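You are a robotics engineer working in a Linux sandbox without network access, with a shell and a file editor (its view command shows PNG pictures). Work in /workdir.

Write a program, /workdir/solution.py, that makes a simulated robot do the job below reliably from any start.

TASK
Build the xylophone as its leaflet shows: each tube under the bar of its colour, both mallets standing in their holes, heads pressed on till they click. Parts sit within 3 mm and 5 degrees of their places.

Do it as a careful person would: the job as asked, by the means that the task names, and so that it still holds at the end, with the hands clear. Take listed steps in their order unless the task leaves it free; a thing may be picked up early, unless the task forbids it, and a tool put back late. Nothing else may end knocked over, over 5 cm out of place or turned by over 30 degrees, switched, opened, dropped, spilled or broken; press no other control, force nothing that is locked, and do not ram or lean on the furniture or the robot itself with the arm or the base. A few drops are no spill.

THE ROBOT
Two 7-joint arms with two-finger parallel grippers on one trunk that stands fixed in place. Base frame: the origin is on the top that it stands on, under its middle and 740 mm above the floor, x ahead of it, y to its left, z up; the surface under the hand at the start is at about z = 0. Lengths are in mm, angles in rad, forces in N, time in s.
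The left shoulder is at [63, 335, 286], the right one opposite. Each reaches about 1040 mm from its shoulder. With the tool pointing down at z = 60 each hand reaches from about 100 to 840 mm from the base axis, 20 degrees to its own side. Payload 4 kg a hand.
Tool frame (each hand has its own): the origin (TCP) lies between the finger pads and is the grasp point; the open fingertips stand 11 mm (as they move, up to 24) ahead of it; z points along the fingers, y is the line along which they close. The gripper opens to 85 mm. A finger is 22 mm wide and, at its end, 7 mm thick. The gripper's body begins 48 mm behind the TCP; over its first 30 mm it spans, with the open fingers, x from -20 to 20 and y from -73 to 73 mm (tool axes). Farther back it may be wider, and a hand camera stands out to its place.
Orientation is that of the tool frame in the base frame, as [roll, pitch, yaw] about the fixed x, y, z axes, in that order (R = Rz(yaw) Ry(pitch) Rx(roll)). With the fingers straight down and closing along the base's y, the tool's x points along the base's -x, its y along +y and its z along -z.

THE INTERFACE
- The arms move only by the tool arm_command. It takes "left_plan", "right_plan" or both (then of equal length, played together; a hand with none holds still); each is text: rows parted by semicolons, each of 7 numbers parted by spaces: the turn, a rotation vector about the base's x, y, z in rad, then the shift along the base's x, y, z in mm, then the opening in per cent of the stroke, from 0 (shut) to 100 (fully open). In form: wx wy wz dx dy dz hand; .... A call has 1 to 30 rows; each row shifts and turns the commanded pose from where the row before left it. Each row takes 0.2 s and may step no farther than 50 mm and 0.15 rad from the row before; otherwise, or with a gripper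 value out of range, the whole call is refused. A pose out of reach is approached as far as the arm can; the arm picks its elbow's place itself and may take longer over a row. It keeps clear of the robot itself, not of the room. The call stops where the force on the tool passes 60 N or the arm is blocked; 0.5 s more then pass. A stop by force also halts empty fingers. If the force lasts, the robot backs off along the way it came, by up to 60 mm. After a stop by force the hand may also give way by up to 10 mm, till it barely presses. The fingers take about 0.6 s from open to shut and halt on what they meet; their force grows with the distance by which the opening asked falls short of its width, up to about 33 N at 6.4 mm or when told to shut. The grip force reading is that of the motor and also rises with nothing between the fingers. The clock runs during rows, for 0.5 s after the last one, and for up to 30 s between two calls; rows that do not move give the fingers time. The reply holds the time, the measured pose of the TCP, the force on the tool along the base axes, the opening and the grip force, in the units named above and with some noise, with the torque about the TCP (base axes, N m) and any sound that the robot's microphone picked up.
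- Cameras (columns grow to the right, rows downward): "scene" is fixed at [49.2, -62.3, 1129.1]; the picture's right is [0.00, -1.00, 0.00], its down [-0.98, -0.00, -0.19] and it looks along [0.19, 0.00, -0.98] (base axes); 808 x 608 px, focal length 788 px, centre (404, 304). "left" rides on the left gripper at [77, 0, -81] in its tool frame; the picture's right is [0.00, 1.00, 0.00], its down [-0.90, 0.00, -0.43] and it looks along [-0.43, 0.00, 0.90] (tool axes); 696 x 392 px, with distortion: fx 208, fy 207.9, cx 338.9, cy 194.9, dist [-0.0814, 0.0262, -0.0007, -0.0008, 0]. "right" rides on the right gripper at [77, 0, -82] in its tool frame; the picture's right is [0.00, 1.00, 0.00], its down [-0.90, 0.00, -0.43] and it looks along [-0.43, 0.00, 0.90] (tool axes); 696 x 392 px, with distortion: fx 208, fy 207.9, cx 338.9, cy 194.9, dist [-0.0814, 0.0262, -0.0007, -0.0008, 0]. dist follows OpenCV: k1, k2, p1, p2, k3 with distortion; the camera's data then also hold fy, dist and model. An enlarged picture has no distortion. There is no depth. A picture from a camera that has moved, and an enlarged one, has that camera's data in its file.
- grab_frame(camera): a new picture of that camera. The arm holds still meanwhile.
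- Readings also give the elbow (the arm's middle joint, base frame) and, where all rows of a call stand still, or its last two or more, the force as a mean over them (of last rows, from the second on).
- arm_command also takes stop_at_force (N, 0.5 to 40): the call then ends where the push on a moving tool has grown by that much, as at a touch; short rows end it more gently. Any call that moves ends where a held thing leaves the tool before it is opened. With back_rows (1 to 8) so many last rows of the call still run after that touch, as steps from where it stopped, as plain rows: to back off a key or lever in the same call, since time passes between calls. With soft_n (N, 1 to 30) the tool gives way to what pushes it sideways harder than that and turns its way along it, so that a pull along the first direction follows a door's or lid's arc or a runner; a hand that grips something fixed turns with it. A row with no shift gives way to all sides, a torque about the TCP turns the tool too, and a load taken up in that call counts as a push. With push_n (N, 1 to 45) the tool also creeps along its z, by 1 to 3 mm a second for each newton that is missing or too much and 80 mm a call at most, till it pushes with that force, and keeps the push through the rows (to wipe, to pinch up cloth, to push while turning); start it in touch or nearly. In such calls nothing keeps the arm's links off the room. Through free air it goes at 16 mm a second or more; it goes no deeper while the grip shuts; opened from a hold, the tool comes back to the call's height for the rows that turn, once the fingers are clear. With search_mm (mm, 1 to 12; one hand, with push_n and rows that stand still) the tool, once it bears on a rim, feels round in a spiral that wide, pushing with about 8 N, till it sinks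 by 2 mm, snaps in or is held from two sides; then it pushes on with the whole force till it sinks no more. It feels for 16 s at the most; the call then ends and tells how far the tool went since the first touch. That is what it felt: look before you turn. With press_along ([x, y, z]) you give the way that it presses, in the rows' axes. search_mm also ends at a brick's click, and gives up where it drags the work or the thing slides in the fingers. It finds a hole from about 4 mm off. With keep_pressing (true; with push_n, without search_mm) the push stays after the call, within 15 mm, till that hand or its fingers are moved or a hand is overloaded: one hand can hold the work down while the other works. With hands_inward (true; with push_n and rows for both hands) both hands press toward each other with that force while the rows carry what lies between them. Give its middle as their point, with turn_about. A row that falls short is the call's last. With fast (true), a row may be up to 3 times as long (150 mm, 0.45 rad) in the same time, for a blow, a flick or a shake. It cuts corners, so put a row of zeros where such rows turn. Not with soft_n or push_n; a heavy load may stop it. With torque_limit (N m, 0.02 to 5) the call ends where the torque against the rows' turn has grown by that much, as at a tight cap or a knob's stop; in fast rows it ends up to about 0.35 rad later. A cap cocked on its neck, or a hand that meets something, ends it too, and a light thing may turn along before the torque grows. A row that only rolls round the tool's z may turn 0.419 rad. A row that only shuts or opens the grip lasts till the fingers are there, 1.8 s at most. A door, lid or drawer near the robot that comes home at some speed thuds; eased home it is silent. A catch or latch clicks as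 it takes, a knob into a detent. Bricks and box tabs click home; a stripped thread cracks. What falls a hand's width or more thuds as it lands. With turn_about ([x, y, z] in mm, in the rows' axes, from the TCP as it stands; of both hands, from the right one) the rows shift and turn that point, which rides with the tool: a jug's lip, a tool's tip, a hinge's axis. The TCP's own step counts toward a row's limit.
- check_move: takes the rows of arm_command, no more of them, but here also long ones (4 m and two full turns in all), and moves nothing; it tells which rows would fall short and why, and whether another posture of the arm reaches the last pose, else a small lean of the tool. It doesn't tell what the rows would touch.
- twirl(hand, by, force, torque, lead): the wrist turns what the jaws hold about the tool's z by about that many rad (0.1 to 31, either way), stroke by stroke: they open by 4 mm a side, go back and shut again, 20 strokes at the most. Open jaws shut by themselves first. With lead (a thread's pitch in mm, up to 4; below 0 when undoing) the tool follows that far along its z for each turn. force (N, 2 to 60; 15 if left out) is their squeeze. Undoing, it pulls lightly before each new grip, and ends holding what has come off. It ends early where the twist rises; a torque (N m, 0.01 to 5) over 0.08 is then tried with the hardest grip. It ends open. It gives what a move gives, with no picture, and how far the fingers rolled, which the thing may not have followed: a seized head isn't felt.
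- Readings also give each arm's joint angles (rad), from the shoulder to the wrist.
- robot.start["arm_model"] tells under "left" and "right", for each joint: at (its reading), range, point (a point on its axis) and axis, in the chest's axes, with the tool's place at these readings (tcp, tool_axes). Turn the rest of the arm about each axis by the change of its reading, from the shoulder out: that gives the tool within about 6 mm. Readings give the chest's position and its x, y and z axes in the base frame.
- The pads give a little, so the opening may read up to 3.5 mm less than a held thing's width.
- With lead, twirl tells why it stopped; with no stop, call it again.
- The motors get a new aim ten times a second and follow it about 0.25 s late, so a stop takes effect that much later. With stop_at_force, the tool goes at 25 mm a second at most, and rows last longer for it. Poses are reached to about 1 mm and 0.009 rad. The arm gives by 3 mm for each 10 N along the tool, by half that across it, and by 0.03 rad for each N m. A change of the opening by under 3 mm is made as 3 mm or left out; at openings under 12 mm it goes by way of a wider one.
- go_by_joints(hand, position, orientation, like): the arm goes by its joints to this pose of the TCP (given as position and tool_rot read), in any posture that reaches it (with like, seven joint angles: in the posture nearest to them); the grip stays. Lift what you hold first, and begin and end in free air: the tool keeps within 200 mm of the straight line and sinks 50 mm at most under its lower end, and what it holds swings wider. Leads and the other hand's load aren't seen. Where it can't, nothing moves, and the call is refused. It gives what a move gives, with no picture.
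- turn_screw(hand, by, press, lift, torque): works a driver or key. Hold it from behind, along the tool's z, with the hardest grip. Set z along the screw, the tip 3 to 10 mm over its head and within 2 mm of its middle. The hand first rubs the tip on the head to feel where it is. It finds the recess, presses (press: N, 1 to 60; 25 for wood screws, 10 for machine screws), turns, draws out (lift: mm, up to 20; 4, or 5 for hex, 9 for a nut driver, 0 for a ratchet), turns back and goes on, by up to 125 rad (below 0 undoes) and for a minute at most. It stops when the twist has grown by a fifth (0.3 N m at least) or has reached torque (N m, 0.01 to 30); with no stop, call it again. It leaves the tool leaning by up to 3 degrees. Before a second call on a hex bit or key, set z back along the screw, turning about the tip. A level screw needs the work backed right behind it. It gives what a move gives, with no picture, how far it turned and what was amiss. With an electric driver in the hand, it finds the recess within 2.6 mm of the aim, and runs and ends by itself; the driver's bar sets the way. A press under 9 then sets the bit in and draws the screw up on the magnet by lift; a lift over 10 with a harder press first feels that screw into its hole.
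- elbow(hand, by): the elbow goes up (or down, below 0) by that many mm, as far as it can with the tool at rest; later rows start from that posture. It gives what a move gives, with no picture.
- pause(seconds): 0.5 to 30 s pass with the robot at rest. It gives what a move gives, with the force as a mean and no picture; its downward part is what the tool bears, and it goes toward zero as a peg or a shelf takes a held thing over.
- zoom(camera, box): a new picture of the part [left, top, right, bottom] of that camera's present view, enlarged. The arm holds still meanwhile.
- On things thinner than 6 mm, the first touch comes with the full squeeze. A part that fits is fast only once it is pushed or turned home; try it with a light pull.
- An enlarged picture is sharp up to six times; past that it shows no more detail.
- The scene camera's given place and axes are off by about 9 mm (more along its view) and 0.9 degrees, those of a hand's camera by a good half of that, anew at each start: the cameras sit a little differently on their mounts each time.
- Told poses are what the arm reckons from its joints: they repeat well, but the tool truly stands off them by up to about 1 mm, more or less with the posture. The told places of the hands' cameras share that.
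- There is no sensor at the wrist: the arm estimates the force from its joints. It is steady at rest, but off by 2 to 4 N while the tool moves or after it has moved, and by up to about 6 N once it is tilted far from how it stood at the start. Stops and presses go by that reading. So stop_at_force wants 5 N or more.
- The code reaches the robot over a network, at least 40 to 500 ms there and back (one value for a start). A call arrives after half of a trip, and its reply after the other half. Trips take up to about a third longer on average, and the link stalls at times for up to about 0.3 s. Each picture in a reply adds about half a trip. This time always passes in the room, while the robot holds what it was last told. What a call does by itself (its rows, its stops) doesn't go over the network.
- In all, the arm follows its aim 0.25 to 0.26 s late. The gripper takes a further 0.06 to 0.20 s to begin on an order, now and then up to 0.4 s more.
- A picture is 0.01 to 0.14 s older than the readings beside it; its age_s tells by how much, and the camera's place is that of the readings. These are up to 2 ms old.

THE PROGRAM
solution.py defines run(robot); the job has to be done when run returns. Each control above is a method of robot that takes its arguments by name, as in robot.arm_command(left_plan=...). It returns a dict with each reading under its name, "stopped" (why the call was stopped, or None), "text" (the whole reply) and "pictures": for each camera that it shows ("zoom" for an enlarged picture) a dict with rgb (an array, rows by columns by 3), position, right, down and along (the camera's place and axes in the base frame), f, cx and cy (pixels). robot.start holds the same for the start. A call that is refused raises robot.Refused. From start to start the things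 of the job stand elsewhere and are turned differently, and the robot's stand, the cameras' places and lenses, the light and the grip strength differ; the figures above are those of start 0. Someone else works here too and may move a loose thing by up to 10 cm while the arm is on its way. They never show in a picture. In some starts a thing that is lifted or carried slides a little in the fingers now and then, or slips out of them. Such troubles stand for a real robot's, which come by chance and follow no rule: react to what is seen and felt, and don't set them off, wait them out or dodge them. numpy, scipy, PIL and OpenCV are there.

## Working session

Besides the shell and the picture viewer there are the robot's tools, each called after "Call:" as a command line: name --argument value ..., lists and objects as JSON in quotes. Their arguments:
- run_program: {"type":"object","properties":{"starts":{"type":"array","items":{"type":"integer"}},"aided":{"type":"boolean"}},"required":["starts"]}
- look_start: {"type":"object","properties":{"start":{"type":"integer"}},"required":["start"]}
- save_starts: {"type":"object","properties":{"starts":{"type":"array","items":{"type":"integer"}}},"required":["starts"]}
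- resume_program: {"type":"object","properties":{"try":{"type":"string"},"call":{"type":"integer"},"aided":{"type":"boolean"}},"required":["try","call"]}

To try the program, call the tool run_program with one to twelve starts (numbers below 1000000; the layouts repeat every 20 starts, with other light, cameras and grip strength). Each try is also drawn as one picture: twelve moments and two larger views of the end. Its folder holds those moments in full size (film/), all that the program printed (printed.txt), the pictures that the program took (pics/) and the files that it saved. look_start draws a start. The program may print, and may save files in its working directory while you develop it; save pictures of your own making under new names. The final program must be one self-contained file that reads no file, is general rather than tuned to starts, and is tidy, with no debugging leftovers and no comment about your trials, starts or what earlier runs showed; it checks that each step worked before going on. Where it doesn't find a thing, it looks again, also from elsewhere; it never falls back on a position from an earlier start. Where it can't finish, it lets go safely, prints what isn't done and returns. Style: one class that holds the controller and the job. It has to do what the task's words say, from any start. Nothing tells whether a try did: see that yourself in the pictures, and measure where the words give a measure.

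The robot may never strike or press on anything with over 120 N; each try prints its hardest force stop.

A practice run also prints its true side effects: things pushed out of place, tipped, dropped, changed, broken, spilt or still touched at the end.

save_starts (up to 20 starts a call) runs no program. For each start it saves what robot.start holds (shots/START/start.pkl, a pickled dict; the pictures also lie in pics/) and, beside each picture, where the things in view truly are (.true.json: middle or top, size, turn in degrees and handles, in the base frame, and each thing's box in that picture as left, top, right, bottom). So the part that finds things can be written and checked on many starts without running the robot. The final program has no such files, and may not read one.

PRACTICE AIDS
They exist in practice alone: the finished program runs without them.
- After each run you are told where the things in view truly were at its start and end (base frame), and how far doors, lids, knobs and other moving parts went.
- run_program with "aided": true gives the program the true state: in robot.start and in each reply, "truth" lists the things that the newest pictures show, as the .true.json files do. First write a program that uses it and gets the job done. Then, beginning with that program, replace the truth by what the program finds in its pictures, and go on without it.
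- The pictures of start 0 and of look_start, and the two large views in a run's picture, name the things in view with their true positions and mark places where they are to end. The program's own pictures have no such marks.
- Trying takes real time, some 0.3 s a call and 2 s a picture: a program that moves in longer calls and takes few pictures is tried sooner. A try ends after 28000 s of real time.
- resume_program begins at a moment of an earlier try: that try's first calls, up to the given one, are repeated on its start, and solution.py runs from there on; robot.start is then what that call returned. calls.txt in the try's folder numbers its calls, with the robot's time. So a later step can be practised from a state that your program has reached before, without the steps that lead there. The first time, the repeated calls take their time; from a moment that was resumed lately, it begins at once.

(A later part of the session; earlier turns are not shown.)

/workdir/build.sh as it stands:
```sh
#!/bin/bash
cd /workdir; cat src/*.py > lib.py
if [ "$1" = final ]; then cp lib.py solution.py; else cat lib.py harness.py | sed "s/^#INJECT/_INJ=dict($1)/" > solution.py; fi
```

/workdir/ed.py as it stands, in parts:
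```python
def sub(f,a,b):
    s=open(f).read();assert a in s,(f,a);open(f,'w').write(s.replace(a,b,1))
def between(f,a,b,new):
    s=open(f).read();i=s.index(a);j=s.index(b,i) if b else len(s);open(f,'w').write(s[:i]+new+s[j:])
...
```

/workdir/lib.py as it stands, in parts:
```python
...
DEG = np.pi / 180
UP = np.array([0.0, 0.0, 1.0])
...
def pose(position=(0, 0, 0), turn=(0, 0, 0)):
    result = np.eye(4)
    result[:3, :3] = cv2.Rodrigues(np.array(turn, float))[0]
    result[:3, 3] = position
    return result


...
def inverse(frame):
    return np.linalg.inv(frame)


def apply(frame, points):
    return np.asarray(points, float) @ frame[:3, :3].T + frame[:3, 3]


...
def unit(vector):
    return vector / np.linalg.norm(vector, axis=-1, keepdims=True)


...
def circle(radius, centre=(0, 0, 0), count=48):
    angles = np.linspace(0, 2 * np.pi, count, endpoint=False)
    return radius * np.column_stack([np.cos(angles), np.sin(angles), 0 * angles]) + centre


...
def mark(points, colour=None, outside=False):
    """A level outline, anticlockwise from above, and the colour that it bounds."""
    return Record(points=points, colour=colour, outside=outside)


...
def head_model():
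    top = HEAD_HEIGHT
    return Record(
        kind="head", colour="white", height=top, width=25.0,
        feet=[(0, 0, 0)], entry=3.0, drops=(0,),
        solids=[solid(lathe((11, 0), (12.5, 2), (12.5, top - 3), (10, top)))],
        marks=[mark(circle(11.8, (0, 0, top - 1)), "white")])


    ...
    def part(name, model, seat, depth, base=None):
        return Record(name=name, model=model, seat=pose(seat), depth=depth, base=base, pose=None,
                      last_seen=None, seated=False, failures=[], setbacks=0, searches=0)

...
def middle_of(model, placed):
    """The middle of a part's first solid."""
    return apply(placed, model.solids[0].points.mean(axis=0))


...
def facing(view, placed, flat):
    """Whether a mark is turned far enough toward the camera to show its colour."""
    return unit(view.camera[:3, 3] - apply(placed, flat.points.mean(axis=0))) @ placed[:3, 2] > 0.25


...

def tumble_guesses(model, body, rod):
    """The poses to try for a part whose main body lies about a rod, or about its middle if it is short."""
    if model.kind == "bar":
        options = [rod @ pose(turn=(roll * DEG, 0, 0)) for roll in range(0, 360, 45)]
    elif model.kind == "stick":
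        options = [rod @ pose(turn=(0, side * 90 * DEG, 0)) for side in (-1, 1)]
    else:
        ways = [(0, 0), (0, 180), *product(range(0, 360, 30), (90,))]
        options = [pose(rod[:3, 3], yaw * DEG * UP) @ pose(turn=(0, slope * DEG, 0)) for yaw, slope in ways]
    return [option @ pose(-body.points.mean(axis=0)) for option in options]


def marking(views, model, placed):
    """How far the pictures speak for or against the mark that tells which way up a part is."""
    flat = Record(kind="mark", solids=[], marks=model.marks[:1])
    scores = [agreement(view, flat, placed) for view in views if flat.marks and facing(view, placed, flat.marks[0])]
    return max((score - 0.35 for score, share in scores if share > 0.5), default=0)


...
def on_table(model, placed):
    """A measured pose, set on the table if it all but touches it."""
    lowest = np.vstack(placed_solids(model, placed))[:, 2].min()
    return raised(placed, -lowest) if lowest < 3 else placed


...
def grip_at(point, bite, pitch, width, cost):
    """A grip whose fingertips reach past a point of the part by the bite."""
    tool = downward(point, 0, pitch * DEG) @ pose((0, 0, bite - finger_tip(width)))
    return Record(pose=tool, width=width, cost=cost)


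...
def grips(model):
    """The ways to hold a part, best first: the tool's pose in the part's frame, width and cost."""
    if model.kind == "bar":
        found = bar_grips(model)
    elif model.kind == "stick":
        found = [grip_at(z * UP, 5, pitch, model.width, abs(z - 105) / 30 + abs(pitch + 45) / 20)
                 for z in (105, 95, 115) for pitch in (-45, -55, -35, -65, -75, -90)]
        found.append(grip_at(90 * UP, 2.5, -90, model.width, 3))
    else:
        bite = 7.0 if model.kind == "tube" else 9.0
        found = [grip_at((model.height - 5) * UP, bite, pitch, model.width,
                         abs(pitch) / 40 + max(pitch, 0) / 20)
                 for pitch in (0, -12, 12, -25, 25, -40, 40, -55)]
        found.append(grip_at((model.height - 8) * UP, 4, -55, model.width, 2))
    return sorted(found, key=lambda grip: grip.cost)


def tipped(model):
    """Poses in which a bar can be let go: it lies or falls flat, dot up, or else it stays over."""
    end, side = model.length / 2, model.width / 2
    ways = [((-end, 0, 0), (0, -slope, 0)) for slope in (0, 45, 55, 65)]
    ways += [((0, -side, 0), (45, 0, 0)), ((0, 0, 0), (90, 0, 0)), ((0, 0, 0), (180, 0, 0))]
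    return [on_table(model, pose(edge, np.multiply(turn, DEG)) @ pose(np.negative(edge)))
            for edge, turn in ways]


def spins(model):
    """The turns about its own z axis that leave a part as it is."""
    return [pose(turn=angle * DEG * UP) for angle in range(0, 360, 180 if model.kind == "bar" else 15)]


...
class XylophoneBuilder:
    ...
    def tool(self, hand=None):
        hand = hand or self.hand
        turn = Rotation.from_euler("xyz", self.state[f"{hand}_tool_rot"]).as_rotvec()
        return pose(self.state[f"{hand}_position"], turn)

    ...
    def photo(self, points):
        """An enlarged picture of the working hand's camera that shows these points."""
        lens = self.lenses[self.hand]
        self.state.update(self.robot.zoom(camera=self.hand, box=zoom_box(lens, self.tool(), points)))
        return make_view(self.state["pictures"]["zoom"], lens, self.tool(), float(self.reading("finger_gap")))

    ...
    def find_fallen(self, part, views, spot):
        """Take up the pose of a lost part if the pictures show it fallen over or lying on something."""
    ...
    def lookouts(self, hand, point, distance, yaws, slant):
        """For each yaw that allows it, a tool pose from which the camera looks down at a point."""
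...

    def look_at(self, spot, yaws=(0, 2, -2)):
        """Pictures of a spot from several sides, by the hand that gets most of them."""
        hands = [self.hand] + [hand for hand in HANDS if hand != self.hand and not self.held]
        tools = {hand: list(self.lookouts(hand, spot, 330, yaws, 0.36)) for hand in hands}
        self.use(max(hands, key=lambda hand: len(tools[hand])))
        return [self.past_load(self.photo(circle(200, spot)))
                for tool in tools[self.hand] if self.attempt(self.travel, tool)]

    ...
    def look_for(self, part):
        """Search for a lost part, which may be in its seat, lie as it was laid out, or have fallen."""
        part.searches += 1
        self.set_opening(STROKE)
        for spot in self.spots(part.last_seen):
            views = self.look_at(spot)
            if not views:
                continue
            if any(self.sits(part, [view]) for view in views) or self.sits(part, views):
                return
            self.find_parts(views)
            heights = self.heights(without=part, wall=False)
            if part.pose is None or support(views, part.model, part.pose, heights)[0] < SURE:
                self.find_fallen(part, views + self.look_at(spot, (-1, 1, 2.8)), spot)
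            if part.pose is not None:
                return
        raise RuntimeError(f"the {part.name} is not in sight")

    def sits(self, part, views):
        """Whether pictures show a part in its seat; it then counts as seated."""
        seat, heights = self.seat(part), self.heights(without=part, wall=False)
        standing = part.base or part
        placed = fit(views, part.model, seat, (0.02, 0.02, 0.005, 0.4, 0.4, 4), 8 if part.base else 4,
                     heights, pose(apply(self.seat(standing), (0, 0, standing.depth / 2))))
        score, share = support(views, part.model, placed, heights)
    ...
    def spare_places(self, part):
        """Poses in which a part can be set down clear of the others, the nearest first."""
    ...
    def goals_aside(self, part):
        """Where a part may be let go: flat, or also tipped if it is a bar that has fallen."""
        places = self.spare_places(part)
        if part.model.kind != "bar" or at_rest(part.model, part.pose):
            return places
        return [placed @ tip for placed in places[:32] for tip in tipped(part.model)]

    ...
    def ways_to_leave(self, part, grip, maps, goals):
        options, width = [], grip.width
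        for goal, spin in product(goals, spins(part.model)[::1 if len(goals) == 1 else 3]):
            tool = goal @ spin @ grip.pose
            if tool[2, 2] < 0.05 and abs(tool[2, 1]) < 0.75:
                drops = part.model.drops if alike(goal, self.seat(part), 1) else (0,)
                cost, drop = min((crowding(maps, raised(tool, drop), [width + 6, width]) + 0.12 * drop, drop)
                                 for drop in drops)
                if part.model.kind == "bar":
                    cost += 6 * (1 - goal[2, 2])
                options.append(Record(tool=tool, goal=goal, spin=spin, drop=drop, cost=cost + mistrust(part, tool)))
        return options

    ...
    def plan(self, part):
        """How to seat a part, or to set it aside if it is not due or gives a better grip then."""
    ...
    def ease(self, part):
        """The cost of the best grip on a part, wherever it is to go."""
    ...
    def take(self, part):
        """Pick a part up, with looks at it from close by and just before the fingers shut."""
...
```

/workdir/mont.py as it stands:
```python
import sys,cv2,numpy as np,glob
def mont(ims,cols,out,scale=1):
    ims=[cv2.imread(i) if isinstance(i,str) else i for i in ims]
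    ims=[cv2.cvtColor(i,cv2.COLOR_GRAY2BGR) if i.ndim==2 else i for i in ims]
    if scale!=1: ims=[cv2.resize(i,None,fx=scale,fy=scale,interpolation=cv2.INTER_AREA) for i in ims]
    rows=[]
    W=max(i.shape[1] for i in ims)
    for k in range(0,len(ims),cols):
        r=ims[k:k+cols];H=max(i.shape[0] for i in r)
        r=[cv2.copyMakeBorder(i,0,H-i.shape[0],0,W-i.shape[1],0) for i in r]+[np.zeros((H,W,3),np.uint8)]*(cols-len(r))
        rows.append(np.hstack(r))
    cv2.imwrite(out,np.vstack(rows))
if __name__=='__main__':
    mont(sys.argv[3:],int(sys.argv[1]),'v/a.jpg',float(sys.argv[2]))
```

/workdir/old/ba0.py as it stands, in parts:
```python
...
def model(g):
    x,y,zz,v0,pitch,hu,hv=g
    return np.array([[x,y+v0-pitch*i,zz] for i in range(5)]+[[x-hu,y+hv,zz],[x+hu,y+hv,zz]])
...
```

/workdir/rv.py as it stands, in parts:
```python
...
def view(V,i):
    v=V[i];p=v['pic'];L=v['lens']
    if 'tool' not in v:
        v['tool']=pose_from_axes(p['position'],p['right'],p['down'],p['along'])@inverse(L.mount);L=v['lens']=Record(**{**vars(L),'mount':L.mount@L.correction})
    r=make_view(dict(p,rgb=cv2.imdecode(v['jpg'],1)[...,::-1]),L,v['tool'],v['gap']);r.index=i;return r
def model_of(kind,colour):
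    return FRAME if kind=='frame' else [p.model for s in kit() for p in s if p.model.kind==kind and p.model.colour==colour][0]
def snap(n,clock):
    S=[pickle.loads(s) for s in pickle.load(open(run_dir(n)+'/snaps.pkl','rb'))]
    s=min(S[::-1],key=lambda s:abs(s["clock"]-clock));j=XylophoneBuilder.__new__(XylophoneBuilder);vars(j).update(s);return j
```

```bash
cd /workdir && cat harness.py ed.py sm.sh ev.sh lg.sh rv.py vw.py ends.py t41.py t39.py
```

```text
# ======== development harness
import pickle as _pk, time as _time, traceback as _tb, functools as _ft
np.set_printoptions(precision=3,suppress=True,linewidth=200)
_LOG=open('log.txt','w'); _VIEWS=[]; _SNAPS=[]; _FITS=[]; _J=[None]; _depth=[0]
def _log(*a): print('%6.1f'%_J[0].state['clock'],' '*_depth[0],*a,file=_LOG,flush=True)
def _fmt(a):
    if isinstance(a,Record) and hasattr(a,'model'): return a.name
    if isinstance(a,Record) and hasattr(a,'image'): return 'view%d'%a.index
    if isinstance(a,Record): return '{'+' '.join('%s=%s'%(k,_fmt(v)) for k,v in vars(a).items() if k!='spin')+'}'
    if isinstance(a,np.ndarray) and a.shape==(4,4):
        t,s=tilt_and_spin(a) if a[2,2]<-.05 else (a[:3,2],0); return '<%.1f %.1f %.1f|%d %d>'%(*a[:3,3],s/DEG,np.linalg.norm(t)/DEG)
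    if isinstance(a,np.ndarray): return str(a) if a.size<10 else 'arr'
    if isinstance(a,(list,tuple)): return '['+','.join(map(_fmt,a[:14]))+']'
    if isinstance(a,float): return '%.2f'%a
    return str(a)
def _trace(name):
    f=getattr(XylophoneBuilder,name,None)
    if f is None: return
    def g(self,*a,**k):
        _log('>',name,*map(_fmt,a));_depth[0]+=1
        if name in('choose','insert','look_for','set_aside'): _SNAPS.append(_pk.dumps({k:v for k,v in vars(self).items() if k not in('robot','state')}|{'clock':self.state['clock'],'state':{k:v for k,v in self.state.items() if k not in('pictures','truth')},'arg':a}))
        try: r=f(self,*a,**k)
        except Exception as e: _log('!!',name,repr(e)[:200]);raise
        finally: _depth[0]-=1
        if r is not None: _log('<',name,_fmt(r))
        return r
    setattr(XylophoneBuilder,name,g)
for _n in 'take insert choose travel go_by_joints calibrate sits find_parts find_frame survey enter set_aside press look_for look_for_frame let_go plan find_fallen make_room plan_drag review finish_mallet press_from_above draw_out'.split(): _trace(_n)
_make_view=make_view
def make_view(picture,lens,tool,gap):
    v=_make_view(picture,lens,tool,gap);v.index=len(_VIEWS)
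    _VIEWS.append(dict(jpg=cv2.imencode('.jpg',picture['rgb'][...,::-1],[1,97])[1],pic={k:x for k,x in picture.items() if k!='rgb'},lens=lens,gap=gap,tool=tool,hand=_J[0].hand,clock=_J[0].state['clock']));return v
_fit=fit
def fit(views,model,guess,spread,reach,heights=None,axes=None):
    r=_fit(views,model,guess,spread,reach,heights,axes)
    who=_tb.extract_stack(limit=2)[0].name
    if who=='measure_grip' and abs(difference(guess,r)[3:]).max()<.6 and spread[1]>.001 and _FITS and _FITS[-1][0]==views[-1].index: return r
    if who not in('sightings','tumbles','sight_frame','find_leaflet','<listcomp>') and views:
        v=views[-1];e=contour(v,model,r,heights);_FITS.append((v.index,who,model.kind,getattr(model,'colour',''),guess,r,e.pixels))
        p=middle_of(model,r) if model.kind!='frame' else r[:3,3];d=difference(guess,r)
        _log('fit',who,model.kind,'view%d'%v.index,'at',r[:3,3].round(1),'d',d[:3].round(3),d[3:].round(1),'agree %.2f %.2f'%agreement(v,model,r,heights))
    return r
_mc=mount_correction
def mount_correction(*a):
    r=_mc(*a);_log('mount',difference(np.eye(4),r[0]),r[1]);return r
_DROP=[False];_RNG=[None];_INJ={}
#INJECT
_carry=XylophoneBuilder.carry
def _carry2(self,part,goals,height):
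    k=part.model.kind
    if _INJ.get(k,(0,0))[0]>0 and part.setbacks==0 and _RNG[0].random()<_INJ[k][1]:
        _INJ[k]=(_INJ[k][0]-1,_INJ[k][1]);_DROP[0]=True
    if _INJ.get('frame',(0,0))[0]>0 and part.setbacks==0 and _RNG[0].random()<_INJ['frame'][1]:
        _INJ['frame']=(_INJ['frame'][0]-1,_INJ['frame'][1]);d=_RNG[0].uniform(-1,1,3)*(25,60,.15)
        self.shift_frame(nudged(self.frame,np.array([0,0,d[2],-abs(d[0]),d[1],0])));_log('INJECT frame',d)
        if len(goals)==1: goals=[self.seat(part)]
    return _carry(self,part,goals,height)
XylophoneBuilder.carry=_carry2
_press=XylophoneBuilder.press
def _press2(self,home):
    global PRESSES
    keep=PRESSES
    if self.held and _INJ.get('weak',(0,0))[0]>0 and _RNG[0].random()<_INJ['weak'][1]:
        _INJ['weak']=(_INJ['weak'][0]-1,_INJ['weak'][1]);PRESSES=(8,);_log('INJECT weak')
    try: return _press(self,home)
    finally: PRESSES=keep
XylophoneBuilder.press=_press2
class _Robot:
    def __init__(s,r): s.r=r;s.start=r.start;s.Refused=r.Refused;s.n=0;s.truth={}
    def __getattr__(s,n):
        def call(**k):
            s.n+=1
            if n=='arm_command' and _DROP[0]:
                key=_J[0].hand+'_plan';rows=k[key].split('; ');_DROP[0]=False
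                at=int(_RNG[0].integers(1,max(2,len(rows)-1)));rows=rows[:at+2]+['0 0 0 0 0 0 0']*5
                gap=(_J[0].held.part.model.width+8)/.85
                rows=[r if not at<=i<at+4 else r.rsplit(' ',1)[0]+' %.1f'%gap for i,r in enumerate(rows)][:30]
                k[key]='; '.join(rows);_log('INJECT drop',_J[0].held.part.name,'row',at)
            r=getattr(s.r,n)(**k);h=_J[0].hand
            for t in r.get('truth') or []:
                if isinstance(t,dict) and 'centre' in t and True:
                    key=(t['name'],tuple(t['centre']),t.get('tilt'))
                    if key not in s.truth and s.n>30 and n=='zoom': _log('   TRUE',t['name'],t['centre'],t.get('yaw'),t.get('tilt'))
                    if n=='zoom': s.truth[key]=1
            if h+'_position' in r and n!='zoom':
                x=[l for l in r['text'].split('\n') if l and not l.startswith(('left','right','chest','clock'))]
                _log('#%d'%s.n,n[:3],h[0],len(k.get(h+'_plan','').split(';')),{a:b for a,b in k.items() if not a.endswith('plan') and n=='arm_command'} or '',r[h+'_position'],'F',r[h+'_wrist_force'],'gap',r[h+'_finger_gap'],'E%d'%r[h+'_elbow'][2],'q',*['%.1f'%a for a in r[h+'_joint angles']],' | '.join(x).replace("the force on the tool changed by as much as was asked; the commanded pose now lies on the row's line, as far along as the tool got",'')[:300])
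            if 'heard' in r.get('text','') and not s.truth.get('k'): s.truth['k']=1;_log('keys',{k:v for k,v in r.items() if not k.startswith(('left','right','truth','text','chest'))})
            if n=='check_move' and 'every row' not in r['text']: _log('check',r['text'][:400].replace('\n',' | '))
            return r
        return call
def _judge(robot):
    T=robot.grab_frame(camera='scene').get('truth')
    if not T: return
    _pk.dump((robot.start.get('truth'),T),open('truth.pkl','wb'))
def run(robot):
    _RNG[0]=np.random.default_rng(int(robot.start['pictures']['scene']['rgb'].astype(int).sum()))
    t0=_time.time();j=XylophoneBuilder(_Robot(robot));_J[0]=j
    try: j.build()
    except Exception: _tb.print_exc(file=_LOG);print('CRASH',_tb.format_exc()[-300:])
    try: _judge(robot)
    except Exception: _tb.print_exc(file=_LOG)
    _log('end',_time.time()-t0,_time.process_time(),len(_VIEWS))
    _pk.dump((_VIEWS,_FITS),open('views.pkl','wb'));_pk.dump(_SNAPS,open('snaps.pkl','wb'))
def sub(f,a,b):
    s=open(f).read();assert a in s,(f,a);open(f,'w').write(s.replace(a,b,1))
def between(f,a,b,new):
    s=open(f).read();i=s.index(a);j=s.index(b,i) if b else len(s);open(f,'w').write(s[:i]+new+s[j:])
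G,M,C,H,S,P,J=['src/'+n+'.py' for n in 'a_geometry b_models c_vision d_map d_search e_paths f_job'.split()]
#!/bin/bash
# sm.sh batch : summary
for d in runs/$1_start*; do echo "== $d $(tail -1 $d/log.txt | cut -c1-60)"; grep -h "!!" $d/log.txt | awk '{t=$1; $1="";$2="";$3=""; if($0!=p) print "  ",t,$0; p=$0}' | cut -c1-150 | head -${2:-12}
awk '/> insert/{printf "%s%s:",substr($4,1,1),substr($5,1,1)} /> enter/{split($8,a,"|"); z=a[1]; f=1} f&&/stop_at_force/{s=$0; sub(/.*0} \[/,"",s); split(s,b,"[],[]"); if($0~/stopped/) printf "%.1f! ", b[3]-z; else printf ". "; f=0} /> press/{p=1} p&&/heard: snap/{s=$0; sub(/.*force.: /,"",s); sub(/}.*/,"",s); printf "snap%s ",s; p=0} END{print ""}' $d/log.txt; done
#!/bin/bash
# ev.sh run startpattern truthpattern n
awk -v p="$2" '$0~p{f=1} f' runs/*$1/log.txt | grep "INJECT\|TRUE.*$3\|fit confirm\|> find_fallen\|< take\|!! take\|!! insert\|< choose\|< find_parts\|> insert\|> set_aside\|< enter\|plan_drag" | sed 's/  */ /g; s/, / /g; s/ room=[0-9.]*//; s/ cost=[0-9.]*//g; s/ d \[.*agree/ agree/; s/RuntimeError//' | cut -c1-${5:-170} | head -${4:-40}
#!/bin/bash
# lg.sh run_dir pattern lines
awk -v p="$2" '$0~p{f=1} f' runs/*$1/log.txt | grep -v "> feel\|< feel\|> settle\|> find_parts\|> plan\|> take\|> install\|!! install\|!! take" | sed 's/  */ /g; s/, / /g' | cut -c1-${4:-200} | head -${3:-50}
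from dev import *
import glob,types
def run_dir(n): return sorted(glob.glob('runs/*'+n))[-1]
def load(n): return pickle.load(open(run_dir(n)+'/views.pkl','rb'))
def view(V,i):
    v=V[i];p=v['pic'];L=v['lens']
    if 'tool' not in v:
        v['tool']=pose_from_axes(p['position'],p['right'],p['down'],p['along'])@inverse(L.mount);L=v['lens']=Record(**{**vars(L),'mount':L.mount@L.correction})
    r=make_view(dict(p,rgb=cv2.imdecode(v['jpg'],1)[...,::-1]),L,v['tool'],v['gap']);r.index=i;return r
def model_of(kind,colour):
    return FRAME if kind=='frame' else [p.model for s in kit() for p in s if p.model.kind==kind and p.model.colour==colour][0]
def snap(n,clock):
    S=[pickle.loads(s) for s in pickle.load(open(run_dir(n)+'/snaps.pkl','rb'))]
    s=min(S[::-1],key=lambda s:abs(s["clock"]-clock));j=XylophoneBuilder.__new__(XylophoneBuilder);vars(j).update(s);return j
"""python vw.py run_dir idx... : montage of logged views with fitted edges"""
import sys,pickle,cv2,numpy as np
from mont import mont
def load(d): return pickle.load(open(d+'/views.pkl','rb'))
if __name__=='__main__':
    import glob
    d=glob.glob('runs/*'+sys.argv[1])[-1] if not sys.argv[1].startswith('runs') else sys.argv[1]
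    V,F=load(d);ims=[];args=sys.argv[2:];raw='raw' in args;big='big' in args
    for i in [int(a) for a in args if a.lstrip('-').isdigit()]:
        i%=len(V);im=cv2.imdecode(V[i]['jpg'],1)
        if big: im=cv2.resize(im,None,fx=2,fy=2,interpolation=cv2.INTER_CUBIC)
        s=2 if big else 1
        for k,f in enumerate([f for f in F if f[0]==i]):
            if raw: break
            for p in f[6]: cv2.circle(im,tuple(np.round(((p+.5)*s-.5)*16).astype(int)),12,[(0,255,0),(255,0,255),(0,255,255),(255,255,0)][k%4],-1,cv2.LINE_AA,4)
        cv2.putText(im,str(i),(5,20),0,.7,(0,0,255),2);ims.append(im)
    mont(ims,1 if big else 2,'v/a.jpg')
import sys,pickle,glob,cv2,numpy as np
from mont import mont
import lib
sys.modules['solution']=lib
ims=[]
for d in sorted(glob.glob('runs/%s_start*'%sys.argv[1])):
    ps=sorted(glob.glob(d+'/pics/*zoom*.png'))
    if not ps: continue
    im=cv2.imread(ps[-2]);im=cv2.resize(im,(520,293));cv2.putText(im,d[-8:],(5,20),0,.7,(0,0,255),2);ims.append(im)
mont(ims,3,'v/a.jpg')
from rv import *
import lib
j=snap('025_start259',900);p=[q for q in j.parts if q.name=='red bar'][0]
for t in [s["clock"] for s in map(pickle.loads,pickle.load(open("runs/025_start259/snaps.pkl","rb"))) if s["clock"]>560]:
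    j=snap('025_start259',t);p=[q for q in j.parts if q.name=='red bar'][0]
    if p.pose is None: continue
    p.failures=[]
    print(j.clock,middle_of(p.model,p.pose).round(1),np.degrees(np.arccos(p.pose[2,2])).round(),j.ease(p))
    pl=j.plan(p);print(pl and (pl.hand,pl.cost,pl.take.width,pl.take.tool[:3,3].round(),pl.take.tool[:3,2].round(2),pl.leave.goal[2,2]))
from rv import *
import lib
np.set_printoptions(precision=2,suppress=True,linewidth=200)
n=sys.argv[1];V,F=load(n);j=snap(n,float(sys.argv[2]));p=j.arg[0];p.pose=None;vs=[view(V,int(i)) for i in sys.argv[3:]]
def show(m,p): return '%s yaw %.0f pitch %.0f tilt %.0f'%(middle_of(m,p).round(0),np.degrees(np.arctan2(p[1,0],p[0,0]))-90,np.degrees(np.arcsin(p[2,0])),np.degrees(np.arccos(p[2,2].clip(-1,1))))
_r=lib.rods
def rods(v,pts,l):
    r=_r(v,pts,l);print('cloud',(v>1.5).sum(),(v>.5).sum(),[(x[:3,3].round(),x[:3,0].round(2)) for x in r]);return r
lib.rods=rods
_s=lib.support
def support(views,model,placed,heights):
    r=_s(views,model,placed,heights)
    if r[0]>.3: print(show(model,placed),np.array(r))
    return r
lib.support=support
j.find_fallen(p,vs,p.last_seen);print(p.pose is not None and show(p.model,p.pose))
```

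```bash
cd /workdir && ./sm.sh 027 8 | cut -c1-160; ./ev.sh 027_start273 "INJECT" "tube" 40
```

```text
== runs/027_start273  823.0  end 725.3490288257599 208.092932446 105
   153.7    RuntimeError('the green tube slipped out')
   211.8    RuntimeError('the yellow tube is not where it was')
   317.3    RuntimeError('there is no grip on the green tube')
   354.4    RuntimeError('there is no grip on the yellow tube')
   495.1    RuntimeError('the yellow tube slipped out')
   495.1    RuntimeError('there is no grip on the green tube')
bt:. gt:ot:. rt:. 
== runs/027_start274 1116.3  end 1092.3391382694244 178.820915465 188
   194.8    RuntimeError('the green tube slipped out')
   644.8    RuntimeError('the second head slipped out')
   672.0    RuntimeError('the second head is not where it was')
   806.1    RuntimeError('the second head does not go in')
   900.8    RuntimeError('the second head is not where it was')
bt:. gt:yt:. ot:. rt:. gt:. bb:. yb:. ob:. rb:. gb:. fs:. ss:. fh:. snap17 sh:sh:-2.2! -1.5! -1.6! -2.2! -1.7! -1.7! -2.0! -1.7! sh:-1.6! -1.8! -1.8! -2.0! -1.7
== runs/027_start275 1519.2  end 1543.64963722229 91.244193596 206
   128.7    RuntimeError('the blue tube is not where it was')
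   208.9    RuntimeError('the yellow tube slipped out')
   700.0    RuntimeError('the second head slipped out')
   800.4    RuntimeError('the second head does not go in')
   1349.9    RuntimeError('the frame is not where it was')
   1382.9    RuntimeError('the second stick is not seen standing')
   1501.7    RuntimeError('the second head does not go in')
gt:. yt:ot:. rt:. bt:. bb:. gb:. yb:. ob:-1.9! . rb:. fs:. ss:. fh:. snap17 sh:sh:0.3! 0.2! 0.2! 0.2! 0.2! 0.4! 0.4! 0.5! sh:0.4! 0.4! 0.4! 0.4! 0.4! 0.4! 0.2! 
== runs/027_start276  737.1  end 721.1910893917084 108.879400639 115
   662.2    RuntimeError('the second head slipped out')
bt:. gt:. yt:. ot:. rt:. bb:. gb:. yb:. rb:. ob:. fs:. ss:. fh:. snap17 sh:sh:. snap17 
== runs/027_start277  854.4  end 720.2798309326172 67.438694348 150
   527.2    RuntimeError('the first head slipped out')
   588.0    RuntimeError('the first head is not where it was')
   622.9    RuntimeError('the first head slipped out')
   656.1    RuntimeError('the first head is not where it was')
   755.0    RuntimeError('the first head slipped out')
   785.6    RuntimeError('the first head is not where it was')
bt:. gt:. yt:. ot:. rt:. bb:. gb:. yb:. ob:. rb:. fs:. ss:. fh:sh:. snap12 
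== runs/027_start278 1473.6  end 1341.768800497055 361.684773571 191
   221.0    RuntimeError('the orange tube slipped out')
   349.5    RuntimeError('there is no grip on the orange tube')
   1467.3    RuntimeError('the orange tube is not in sight')
bt:. gt:. yt:. ot:rt:. 
 150.5 INJECT drop green tube row 1
 153.7 !! insert ('the green tube slipped out')
 157.3 TRUE yellow resonator tube [133.0 -157.0 14.0] 109.0 87
 157.3 TRUE green resonator tube [237.0 -172.0 14.0] -61.0 86
 171.6 < find_parts [orange bar,second head,first head,orange tube,red tube]
 187.6 > find_fallen green tube [view23,view24,view25,view26,view27,view28] [259.8 -91.8 0. ]
 187.6 < choose yellow tube
 211.8 < find_parts [first head,second head]
 211.8 fit confirm tube view29 at [ 168.8 -140.3 -0. ] agree 0.07 1.00
 211.8 !! take ('the yellow tube is not where it was')
 228.8 < find_parts [first head,green bar,second head,orange bar,red tube]
 243.8 > find_fallen yellow tube [view30,view31,view32,view33,view34,view35] [ 169.353 -140.674 51.997]
 243.8 < choose orange tube
 265.9 < find_parts [orange tube,red tube]
 268.3 fit confirm tube view37 at [487.6 -92.8 0. ] agree 0.98 1.00
 270.6 fit confirm tube view38 at [487.6 -92.7 0. ] agree 0.97 0.98
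 273.5 < take {hand=right take={tool=<487.7 -92.7 77.7|29 0> width=30.00 gap=50.00} leave={tool=<378.1 53.2 99.7|45 0> goal=<378.1 53.2 22.0|0 57> drop=4}}
 273.5 > insert orange tube
 276.7 TRUE orange resonator tube [378.0 53.0 164.0] 145.0 0
 278.5 TRUE orange resonator tube [378.0 53.0 128.0] 145.0 0
 284.3 < enter True
 288.2 TRUE orange resonator tube [378.0 53.0 55.0] 148.0 0
 288.2 < choose red tube
 293.7 < find_parts [red tube,second head,second stick,first stick]
 296.1 fit confirm tube view43 at [ 434.1 -198.5 0. ] agree 0.98 1.00
 298.4 fit confirm tube view44 at [ 434. -198.6 -0.2] agree 0.98 0.98
 301.4 < take {hand=right take={tool=<433.6 -198.6 86.7|15 0> width=30.00 gap=50.00} leave={tool=<378.1 95.2 99.7|60 0> goal=<378.1 95.2 13.0|0 57> drop=4}}
 301.4 > insert red tube
 304.9 TRUE red resonator tube [378.0 96.0 168.0] 17.0 0
 306.6 TRUE red resonator tube [378.0 95.0 131.0] 17.0 0
 312.9 < enter True
 317.3 TRUE red resonator tube [378.0 95.0 51.0] 15.0 0
 317.3 > plan_drag green tube
 317.3 > plan_drag yellow tube
 317.3 > plan_drag green tube
 317.3 > plan_drag yellow tube
 338.4 < find_parts [orange bar,second head,first head]
 354.4 > find_fallen green tube [view48,view49,view50,view51,view52,view53] [259.8 -91.8 0. ]
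 354.4 > plan_drag green tube
 354.4 > plan_drag yellow tube
```

```bash
cd /workdir && ./ev.sh 027_start278 "INJECT" "tube" 30
```

```text
 216.2 INJECT drop orange tube row 10
 221.0 !! insert ('the orange tube slipped out')
 225.8 TRUE orange resonator tube [343.0 -297.0 96.0] -160.0 43
 238.9 < find_parts [green bar,orange bar,blue bar,red bar,first head]
 252.6 > find_fallen orange tube [view35,view36,view37,view38,view39,view40] [ 328.9 -294.8 0. ]
 288.0 < find_parts [green bar,orange bar,red bar,yellow bar,first head,blue bar]
 301.8 > find_fallen orange tube [view41,view42,view43,view44,view45,view46] [ 457.839 -225.347 0. ]
 301.8 < choose red tube
 326.0 < find_parts [red tube,second head,first head]
 328.3 fit confirm tube view48 at [ 219.3 -578.7 -0.2] agree 0.98 1.00
 330.6 fit confirm tube view49 at [ 219.2 -579. -0.2] agree 0.98 0.99
 333.8 < take {hand=right take={tool=<219.5 -578.8 86.7|-59 0> width=30.00 gap=50.00} leave={tool=<328.1 -255.3 99.7|-60 0> goal=<328.1 -255.3 13.0|0 57> drop=4}}
 333.8 > insert red tube
 337.7 TRUE red resonator tube [328.0 -255.0 168.0] -120.0 1
 339.4 TRUE red resonator tube [329.0 -255.0 131.0] -120.0 0
 345.6 < enter True
 349.5 TRUE red resonator tube [328.0 -255.0 51.0] -120.0 0
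 349.5 > plan_drag orange tube
 349.5 > plan_drag orange tube
 368.4 < find_parts [green bar,orange bar,blue bar,red bar,first head]
 382.0 > find_fallen orange tube [view53,view54,view55,view56,view57,view58] [ 328.9 -294.8 0. ]
 419.8 < find_parts [green bar,orange bar,red bar,first head,yellow bar,blue bar]
 434.4 > find_fallen orange tube [view59,view60,view61,view62,view63,view64] [ 457.672 -225.35 0. ]
 434.4 > plan_drag orange tube
 434.4 > plan_drag orange tube
 470.3 < find_parts [green bar,orange bar,blue bar,red bar,first head]
 485.1 > find_fallen orange tube [view65,view66,view67,view68,view69,view70] [ 328.9 -294.8 0. ]
 522.5 < find_parts [green bar,orange bar,red bar,yellow bar,first head,blue bar]
 538.1 > find_fallen orange tube [view71,view72,view73,view74,view75,view76] [ 457.672 -225.35 0. ]
 538.1 > plan_drag orange tube
```

```bash
cd /workdir && ./ev.sh 027_start274 "INJECT drop second" "head" 24; ./ev.sh 027_start275 "INJECT drop second" "head" 12;  ./ev.sh 027_start277 "INJECT drop first" "head" 24
```

```text
 641.2 INJECT drop second head row 3
 644.8 !! insert ('the second head slipped out')
 648.0 TRUE mallet head [211.0 -669.0 12.0] -79.0 89
 661.6 < find_parts [second head]
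 661.6 < choose second head
 666.4 < find_parts [second head]
 668.2 fit confirm head view121 at [ 212. -670.9 0. ] agree 0.35 1.00
 672.0 !! take ('the second head is not where it was')
 690.1 < find_parts [second head]
 690.1 < choose second head
 695.7 < find_parts [second head]
 697.7 fit confirm head view126 at [ 211.4 -670.7 -0.5] agree 0.43 1.00
 701.4 !! take ('the second head is not where it was')
 719.3 < find_parts [second head]
 732.6 > find_fallen second head [view127,view128,view129,view130,view131,view132] [ 211.189 -670.463 11.251]
 732.6 < choose second head
 748.6 < find_parts []
 748.6 fit confirm head view133 at [ 211.2 -671.9 0.7] agree 0.71 1.00
 750.5 fit confirm head view134 at [ 211.6 -672.3 0.5] agree 0.44 1.00
 752.7 fit confirm head view135 at [ 211.3 -672.7 0.3] agree 0.49 1.00
 755.3 < take {hand=right take={tool=<211.7 -669.6 33.8|-61 4> width=25.00 gap=45.00} leave={tool=<197.2 -574.3 220.6|-59 0> goal=<197.2 -574.3 187.5|0 57> drop=0}}
 755.3 > insert second head
 758.1 TRUE mallet head [197.0 -574.0 269.0] -59.0 90
 759.5 TRUE mallet head [197.0 -574.0 245.0] -59.0 90
 694.7 INJECT drop second head row 11
 700.0 !! insert ('the second head slipped out')
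 704.3 TRUE mallet head [36.0 -169.0 12.0] -19.0 180
 704.3 TRUE mallet head [361.0 -174.0 199.0] 22.0 1
 718.8 < find_parts [second head]
 718.8 < choose second head
 731.2 < find_parts [second head]
 733.9 fit confirm head view112 at [ 36.8 -167.4 1.4] agree 0.68 1.00
 736.8 fit confirm head view113 at [ 36.4 -168.3 -0.2] agree 0.86 1.00
 740.9 < take {hand=right take={tool=<40.4 -161.4 29.6|59 40> width=25.00 gap=45.00} leave={tool=<303.9 -170.1 217.0|29 40> goal=<295.5 -174.9 187.5|0 57> drop=0}}
 740.9 > insert second head
 748.0 TRUE mallet head [295.0 -175.0 268.0] -49.0 180
 522.0 INJECT drop first head row 12
 527.2 !! insert ('the first head slipped out')
 530.6 TRUE mallet head [428.0 -221.0 12.0] 61.0 90
 546.1 < find_parts [second head,first head]
 546.1 < choose second head
 552.0 < find_parts [second head,first head]
 554.2 fit confirm head view98 at [ 497.8 -151.6 0.3] agree 0.86 1.00
 556.7 fit confirm head view99 at [ 497.9 -151.4 0.6] agree 0.79 1.00
 559.6 < take {hand=right take={tool=<497.4 -151.2 33.1|30 0> width=25.00 gap=45.00} leave={tool=<346.4 -125.2 220.6|45 0> goal=<346.4 -125.2 187.5|0 57> drop=0}}
 559.6 > insert second head
 562.8 TRUE mallet head [346.0 -125.0 268.0] -103.0 0
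 564.4 TRUE mallet head [346.0 -125.0 243.0] -103.0 0
 567.9 < enter True
 578.1 TRUE mallet head [346.0 -124.0 200.0] -102.0 1
 578.1 < choose first head
 581.8 < find_parts [first head]
 583.9 fit confirm head view104 at [ 427.6 -220. -0.4] agree 0.54 1.00
 588.0 !! take ('the first head is not where it was')
 607.0 < find_parts [first head]
 607.0 < choose first head
 612.8 < find_parts [first head]
 614.9 fit confirm head view109 at [ 427.6 -220. -0.1] agree 0.58 1.00
 617.3 fit confirm head view110 at [ 426.9 -220.1 -0.6] agree 0.56 1.00
 622.9 !! take ('the first head slipped out')
```

```bash
cd /workdir && python vw.py 027_start274 127 129 131 133 134 135 raw && cp v/a.jpg v/b.jpg && python vw.py 027_start275 108 109 110 111 112 113 raw
```

```text
(no output)
```

View /workdir/v/b.jpg

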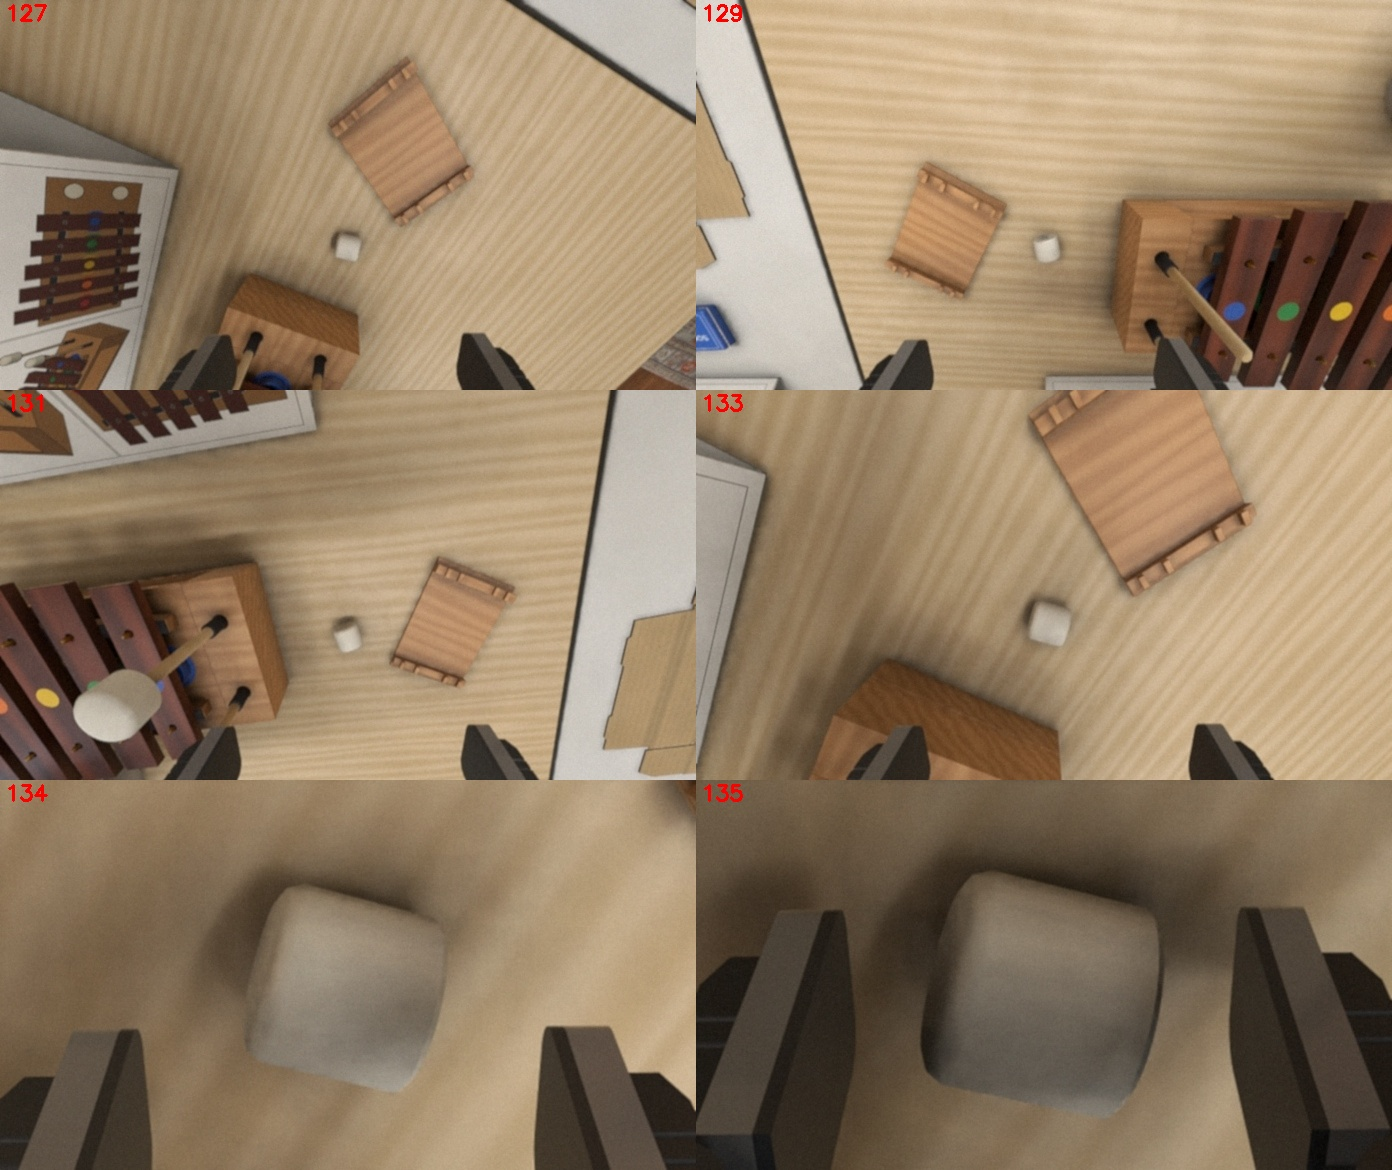

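View /workdir/v/a.jpg

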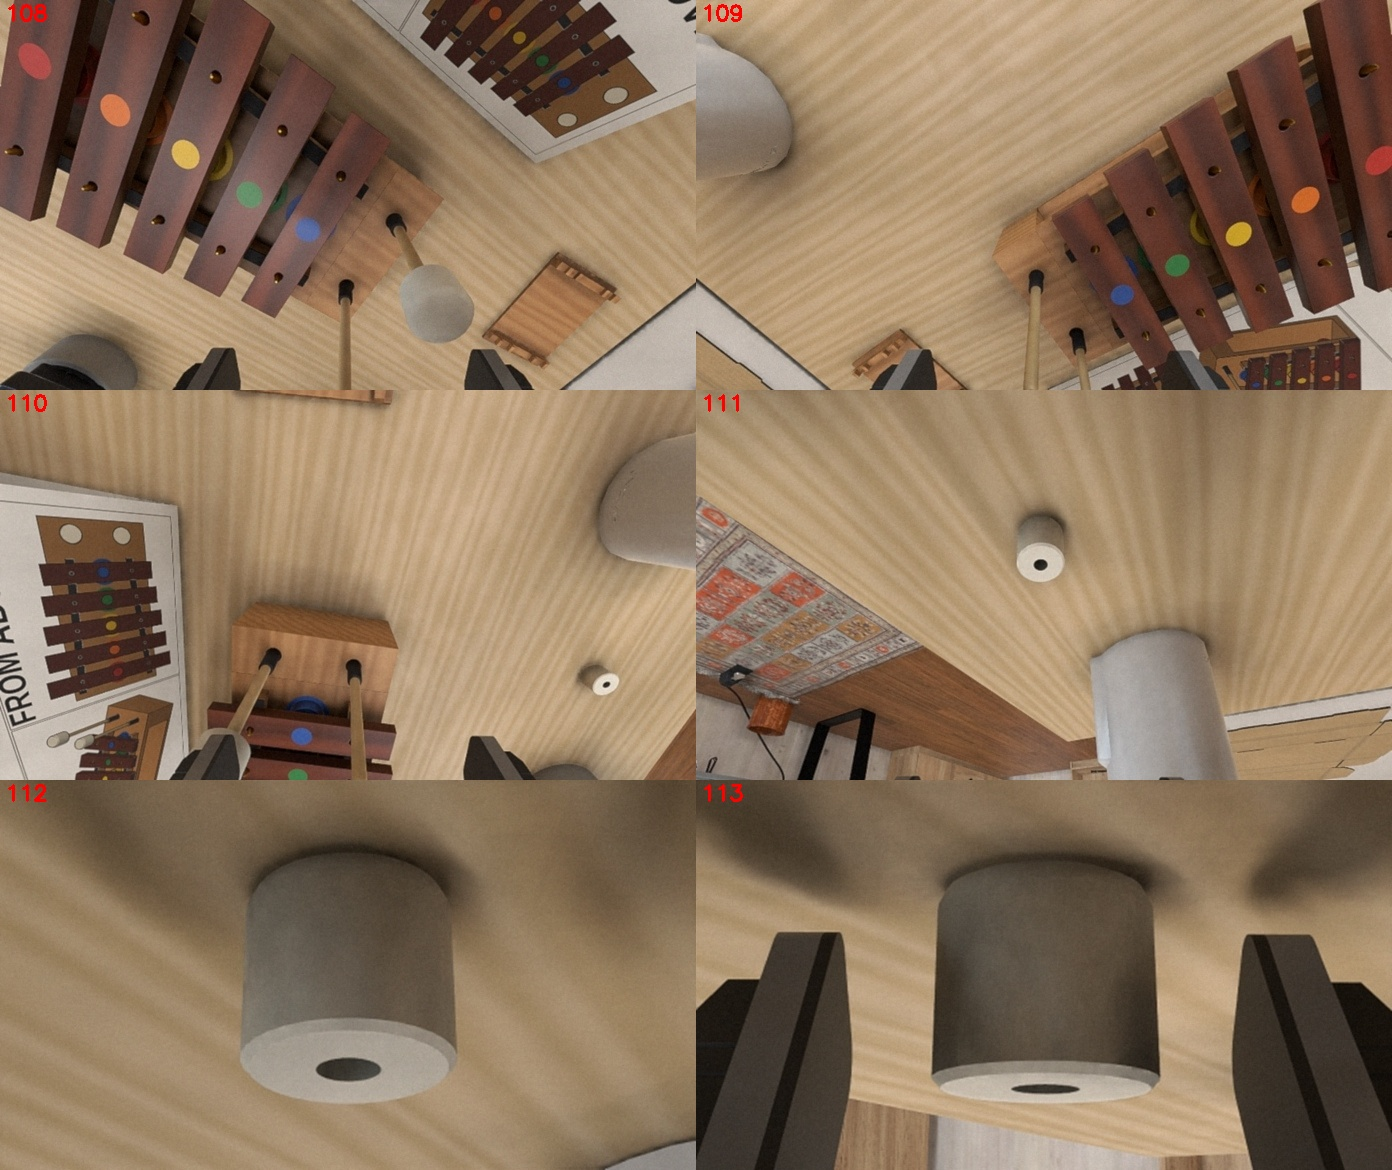

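```bash
cd /workdir && cp -r src old/src_027 && cat > p6.py <<'EOF'
from ed import *
sub(M,'''    """A level outline, anticlockwise from above, and the colour that it bounds."""
    return Record(points=points, colour=colour, outside=outside)''',
'''    """A flat outline, anticlockwise as it is seen, and the colour that it bounds."""
    normal = unit(np.cross(*np.diff(points[:3], axis=0)))
    return Record(points=points, colour=colour, outside=outside, normal=normal)''')
sub(M,'''        marks=[mark(circle(11.8, (0, 0, top - 1)), "white")])''',
'''        marks=[mark(circle(3.5)[::-1], "dark"), mark(circle(11.8, (0, 0, top - 1)), "white")])''')
sub(C,'''    return unit(view.camera[:3, 3] - apply(placed, flat.points.mean(axis=0))) @ placed[:3, 2] > 0.25''',
'''    eye = apply(inverse(placed), view.camera[:3, 3])
    return unit(eye - flat.points.mean(axis=0)) @ flat.normal > 0.25''')
between(S,'def tumble_guesses','def marking','''def tumble_guesses(model, body, rod):
    """The poses to try for a part whose main body lies along a rod, or in its middle if short."""
    if model.kind == "bar":
        options = [rod @ pose(turn=(roll * DEG, 0, 0)) for roll in range(0, 360, 45)]
    else:
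        options = [rod @ pose(turn=(0, side * 90 * DEG, 0)) for side in (-1, 1)]
    if model.kind in ("tube", "head"):
        ways = [(0, 0), (0, 180), *product(range(0, 360, 30), (90,))]
        options += [pose(rod[:3, 3], yaw * DEG * UP) @ pose(turn=(0, slope * DEG, 0))
                    for yaw, slope in ways]
    return [option @ pose(-body.points.mean(axis=0)) for option in options]


''')
sub(P,'''        found.append(grip_at((model.height - 8) * UP, 4, -55, model.width, 2))
''','''        found += [grip_at((model.height - 8) * UP, 4, pitch, model.width, cost)
                  for pitch, cost in ((-55, 2), (-70, 3), (-90, 3), (90, 3))]
    if model.kind == "head":
        found += [grip_at(10 * UP, 2, pitch, model.width, 3) for pitch in (-135, 135, 180)]
''')
between(P,'def tipped','def spins','''def tipped(model):
    """Poses in which a fallen part can be let go, so that it ends as laid out or nearer to that."""
    if model.kind == "bar":
        end, side = model.length / 2, model.width / 2
        ways = [((-end, 0, 0), (0, -slope, 0)) for slope in (0, 45, 55, 65)]
        ways += [((0, -side, 0), (45, 0, 0)), ((0, 0, 0), (90, 0, 0)), ((0, 0, 0), (180, 0, 0))]
    else:
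        ways = [((0, 0, 0), turn) for turn in ((0, 0, 0), *circle(90, count=8))]
    return [on_table(model, pose(edge, np.multiply(turn, DEG)) @ pose(np.negative(edge)))
            for edge, turn in ways]


''')
sub(J,'''        """Where a part may be let go: flat, or also tipped if it is a bar that has fallen."""
        places = self.spare_places(part)
        if part.model.kind != "bar" or at_rest''','''        """Where a part may be let go: as it was laid out, or also tipped if it has fallen."""
        places = self.spare_places(part)
        if part.model.kind == "stick" or at_rest''')
sub(J,'''                if part.model.kind == "bar":
                    cost += 6''','''                if part.model.kind != "stick":
                    cost += 6''')
sub(J,'''    def look_at(self, spot, yaws=(0, 2, -2)):''','''    def look_at(self, spot, yaws=(0, 2, -2), slant=0.36, radius=200):''')
sub(J,'''self.lookouts(hand, spot, 330, yaws, 0.36)''','''self.lookouts(hand, spot, 330, yaws, slant)''')
sub(J,'''self.photo(circle(200, spot))''','''self.photo(circle(radius, spot))''')
sub(J,'''            if part.pose is not None:
                return
        raise RuntimeError(f"the {part.name} is not in sight")
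''','''            if part.pose is not None:
                return self.find_way_up(part)
        raise RuntimeError(f"the {part.name} is not in sight")

    def find_way_up(self, part):
        """A head looks much the same however it lies, so its socket is sought from all round."""
        if part.model.kind == "head":
            middle = middle_of(part.model, part.pose)
            self.find_fallen(part, self.look_at(middle, (0, 1.4, 2.8, -1.4, -2.6), 0.8, 60), middle)
''')
EOF
python p6.py && ./build.sh && cat dev.py | head -20 && cat > t42.py <<'EOF'
from rv import *
import lib,time
for n,t,name in (('027_start273',317,'green tube'),('027_start273',317,'yellow tube'),('027_start278',349.5,'orange tube')):
    j=snap(n,t)
    for p in j.parts: p.model=model_of(p.model.kind,p.model.colour)
    p=[q for q in j.parts if q.name==name][0];t0=time.time()
    print(n,j.clock,middle_of(p.model,p.pose).round(1),p.pose[:3,2].round(2),j.ease(p))
    pl=j.plan(p);print(time.time()-t0,pl and (pl.hand,pl.cost,pl.take.width,pl.take.tool[:3,3].round(),pl.take.tool[:3,2].round(2),pl.leave.goal[:3,2:].round(1)))
EOF
python t42.py
```

```text
import pickle,sys,time
from lib import *
from mont import mont
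np.set_printoptions(precision=3,suppress=True,linewidth=170)
def toolpose(s,h): return pose(s[h+'_position'],Rotation.from_euler('xyz',s[h+'_tool_rot']).as_rotvec())
def campose(p): return pose_from_axes(p['position'],p['right'],p['down'],p['along'])
def bgr(view): return np.clip(view.image[...,::-1],0,255).astype(np.uint8).copy()
def draw(im,view,model,placed,col=(0,255,0),heights=None,s=1):
    e=contour(view,model,placed,heights)
    for p,n in zip(e.pixels,e.normals):
        q=(p+.5)*s-.5
        cv2.circle(im,tuple(np.round(q*16).astype(int)),10,col,-1,cv2.LINE_AA,4)
    return im
def big(view,s): return cv2.resize(bgr(view),None,fx=s,fy=s,interpolation=cv2.INTER_CUBIC)Traceback (most recent call last):
  File "/workdir/t42.py", line 7, in <module>
    print(n,j.clock,middle_of(p.model,p.pose).round(1),p.pose[:3,2].round(2),j.ease(p))
                    ~~~~~~~~~^^^^^^^^^^^^^^^^
  File "/workdir/lib.py", line 342, in middle_of
    return apply(placed, model.solids[0].points.mean(axis=0))
  File "/workdir/lib.py", line 45, in apply
    return np.asarray(points, float) @ frame[:3, :3].T + frame[:3, 3]
                                       ~~~~~^^^^^^^^
TypeError: 'NoneType' object is not subscriptable
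```

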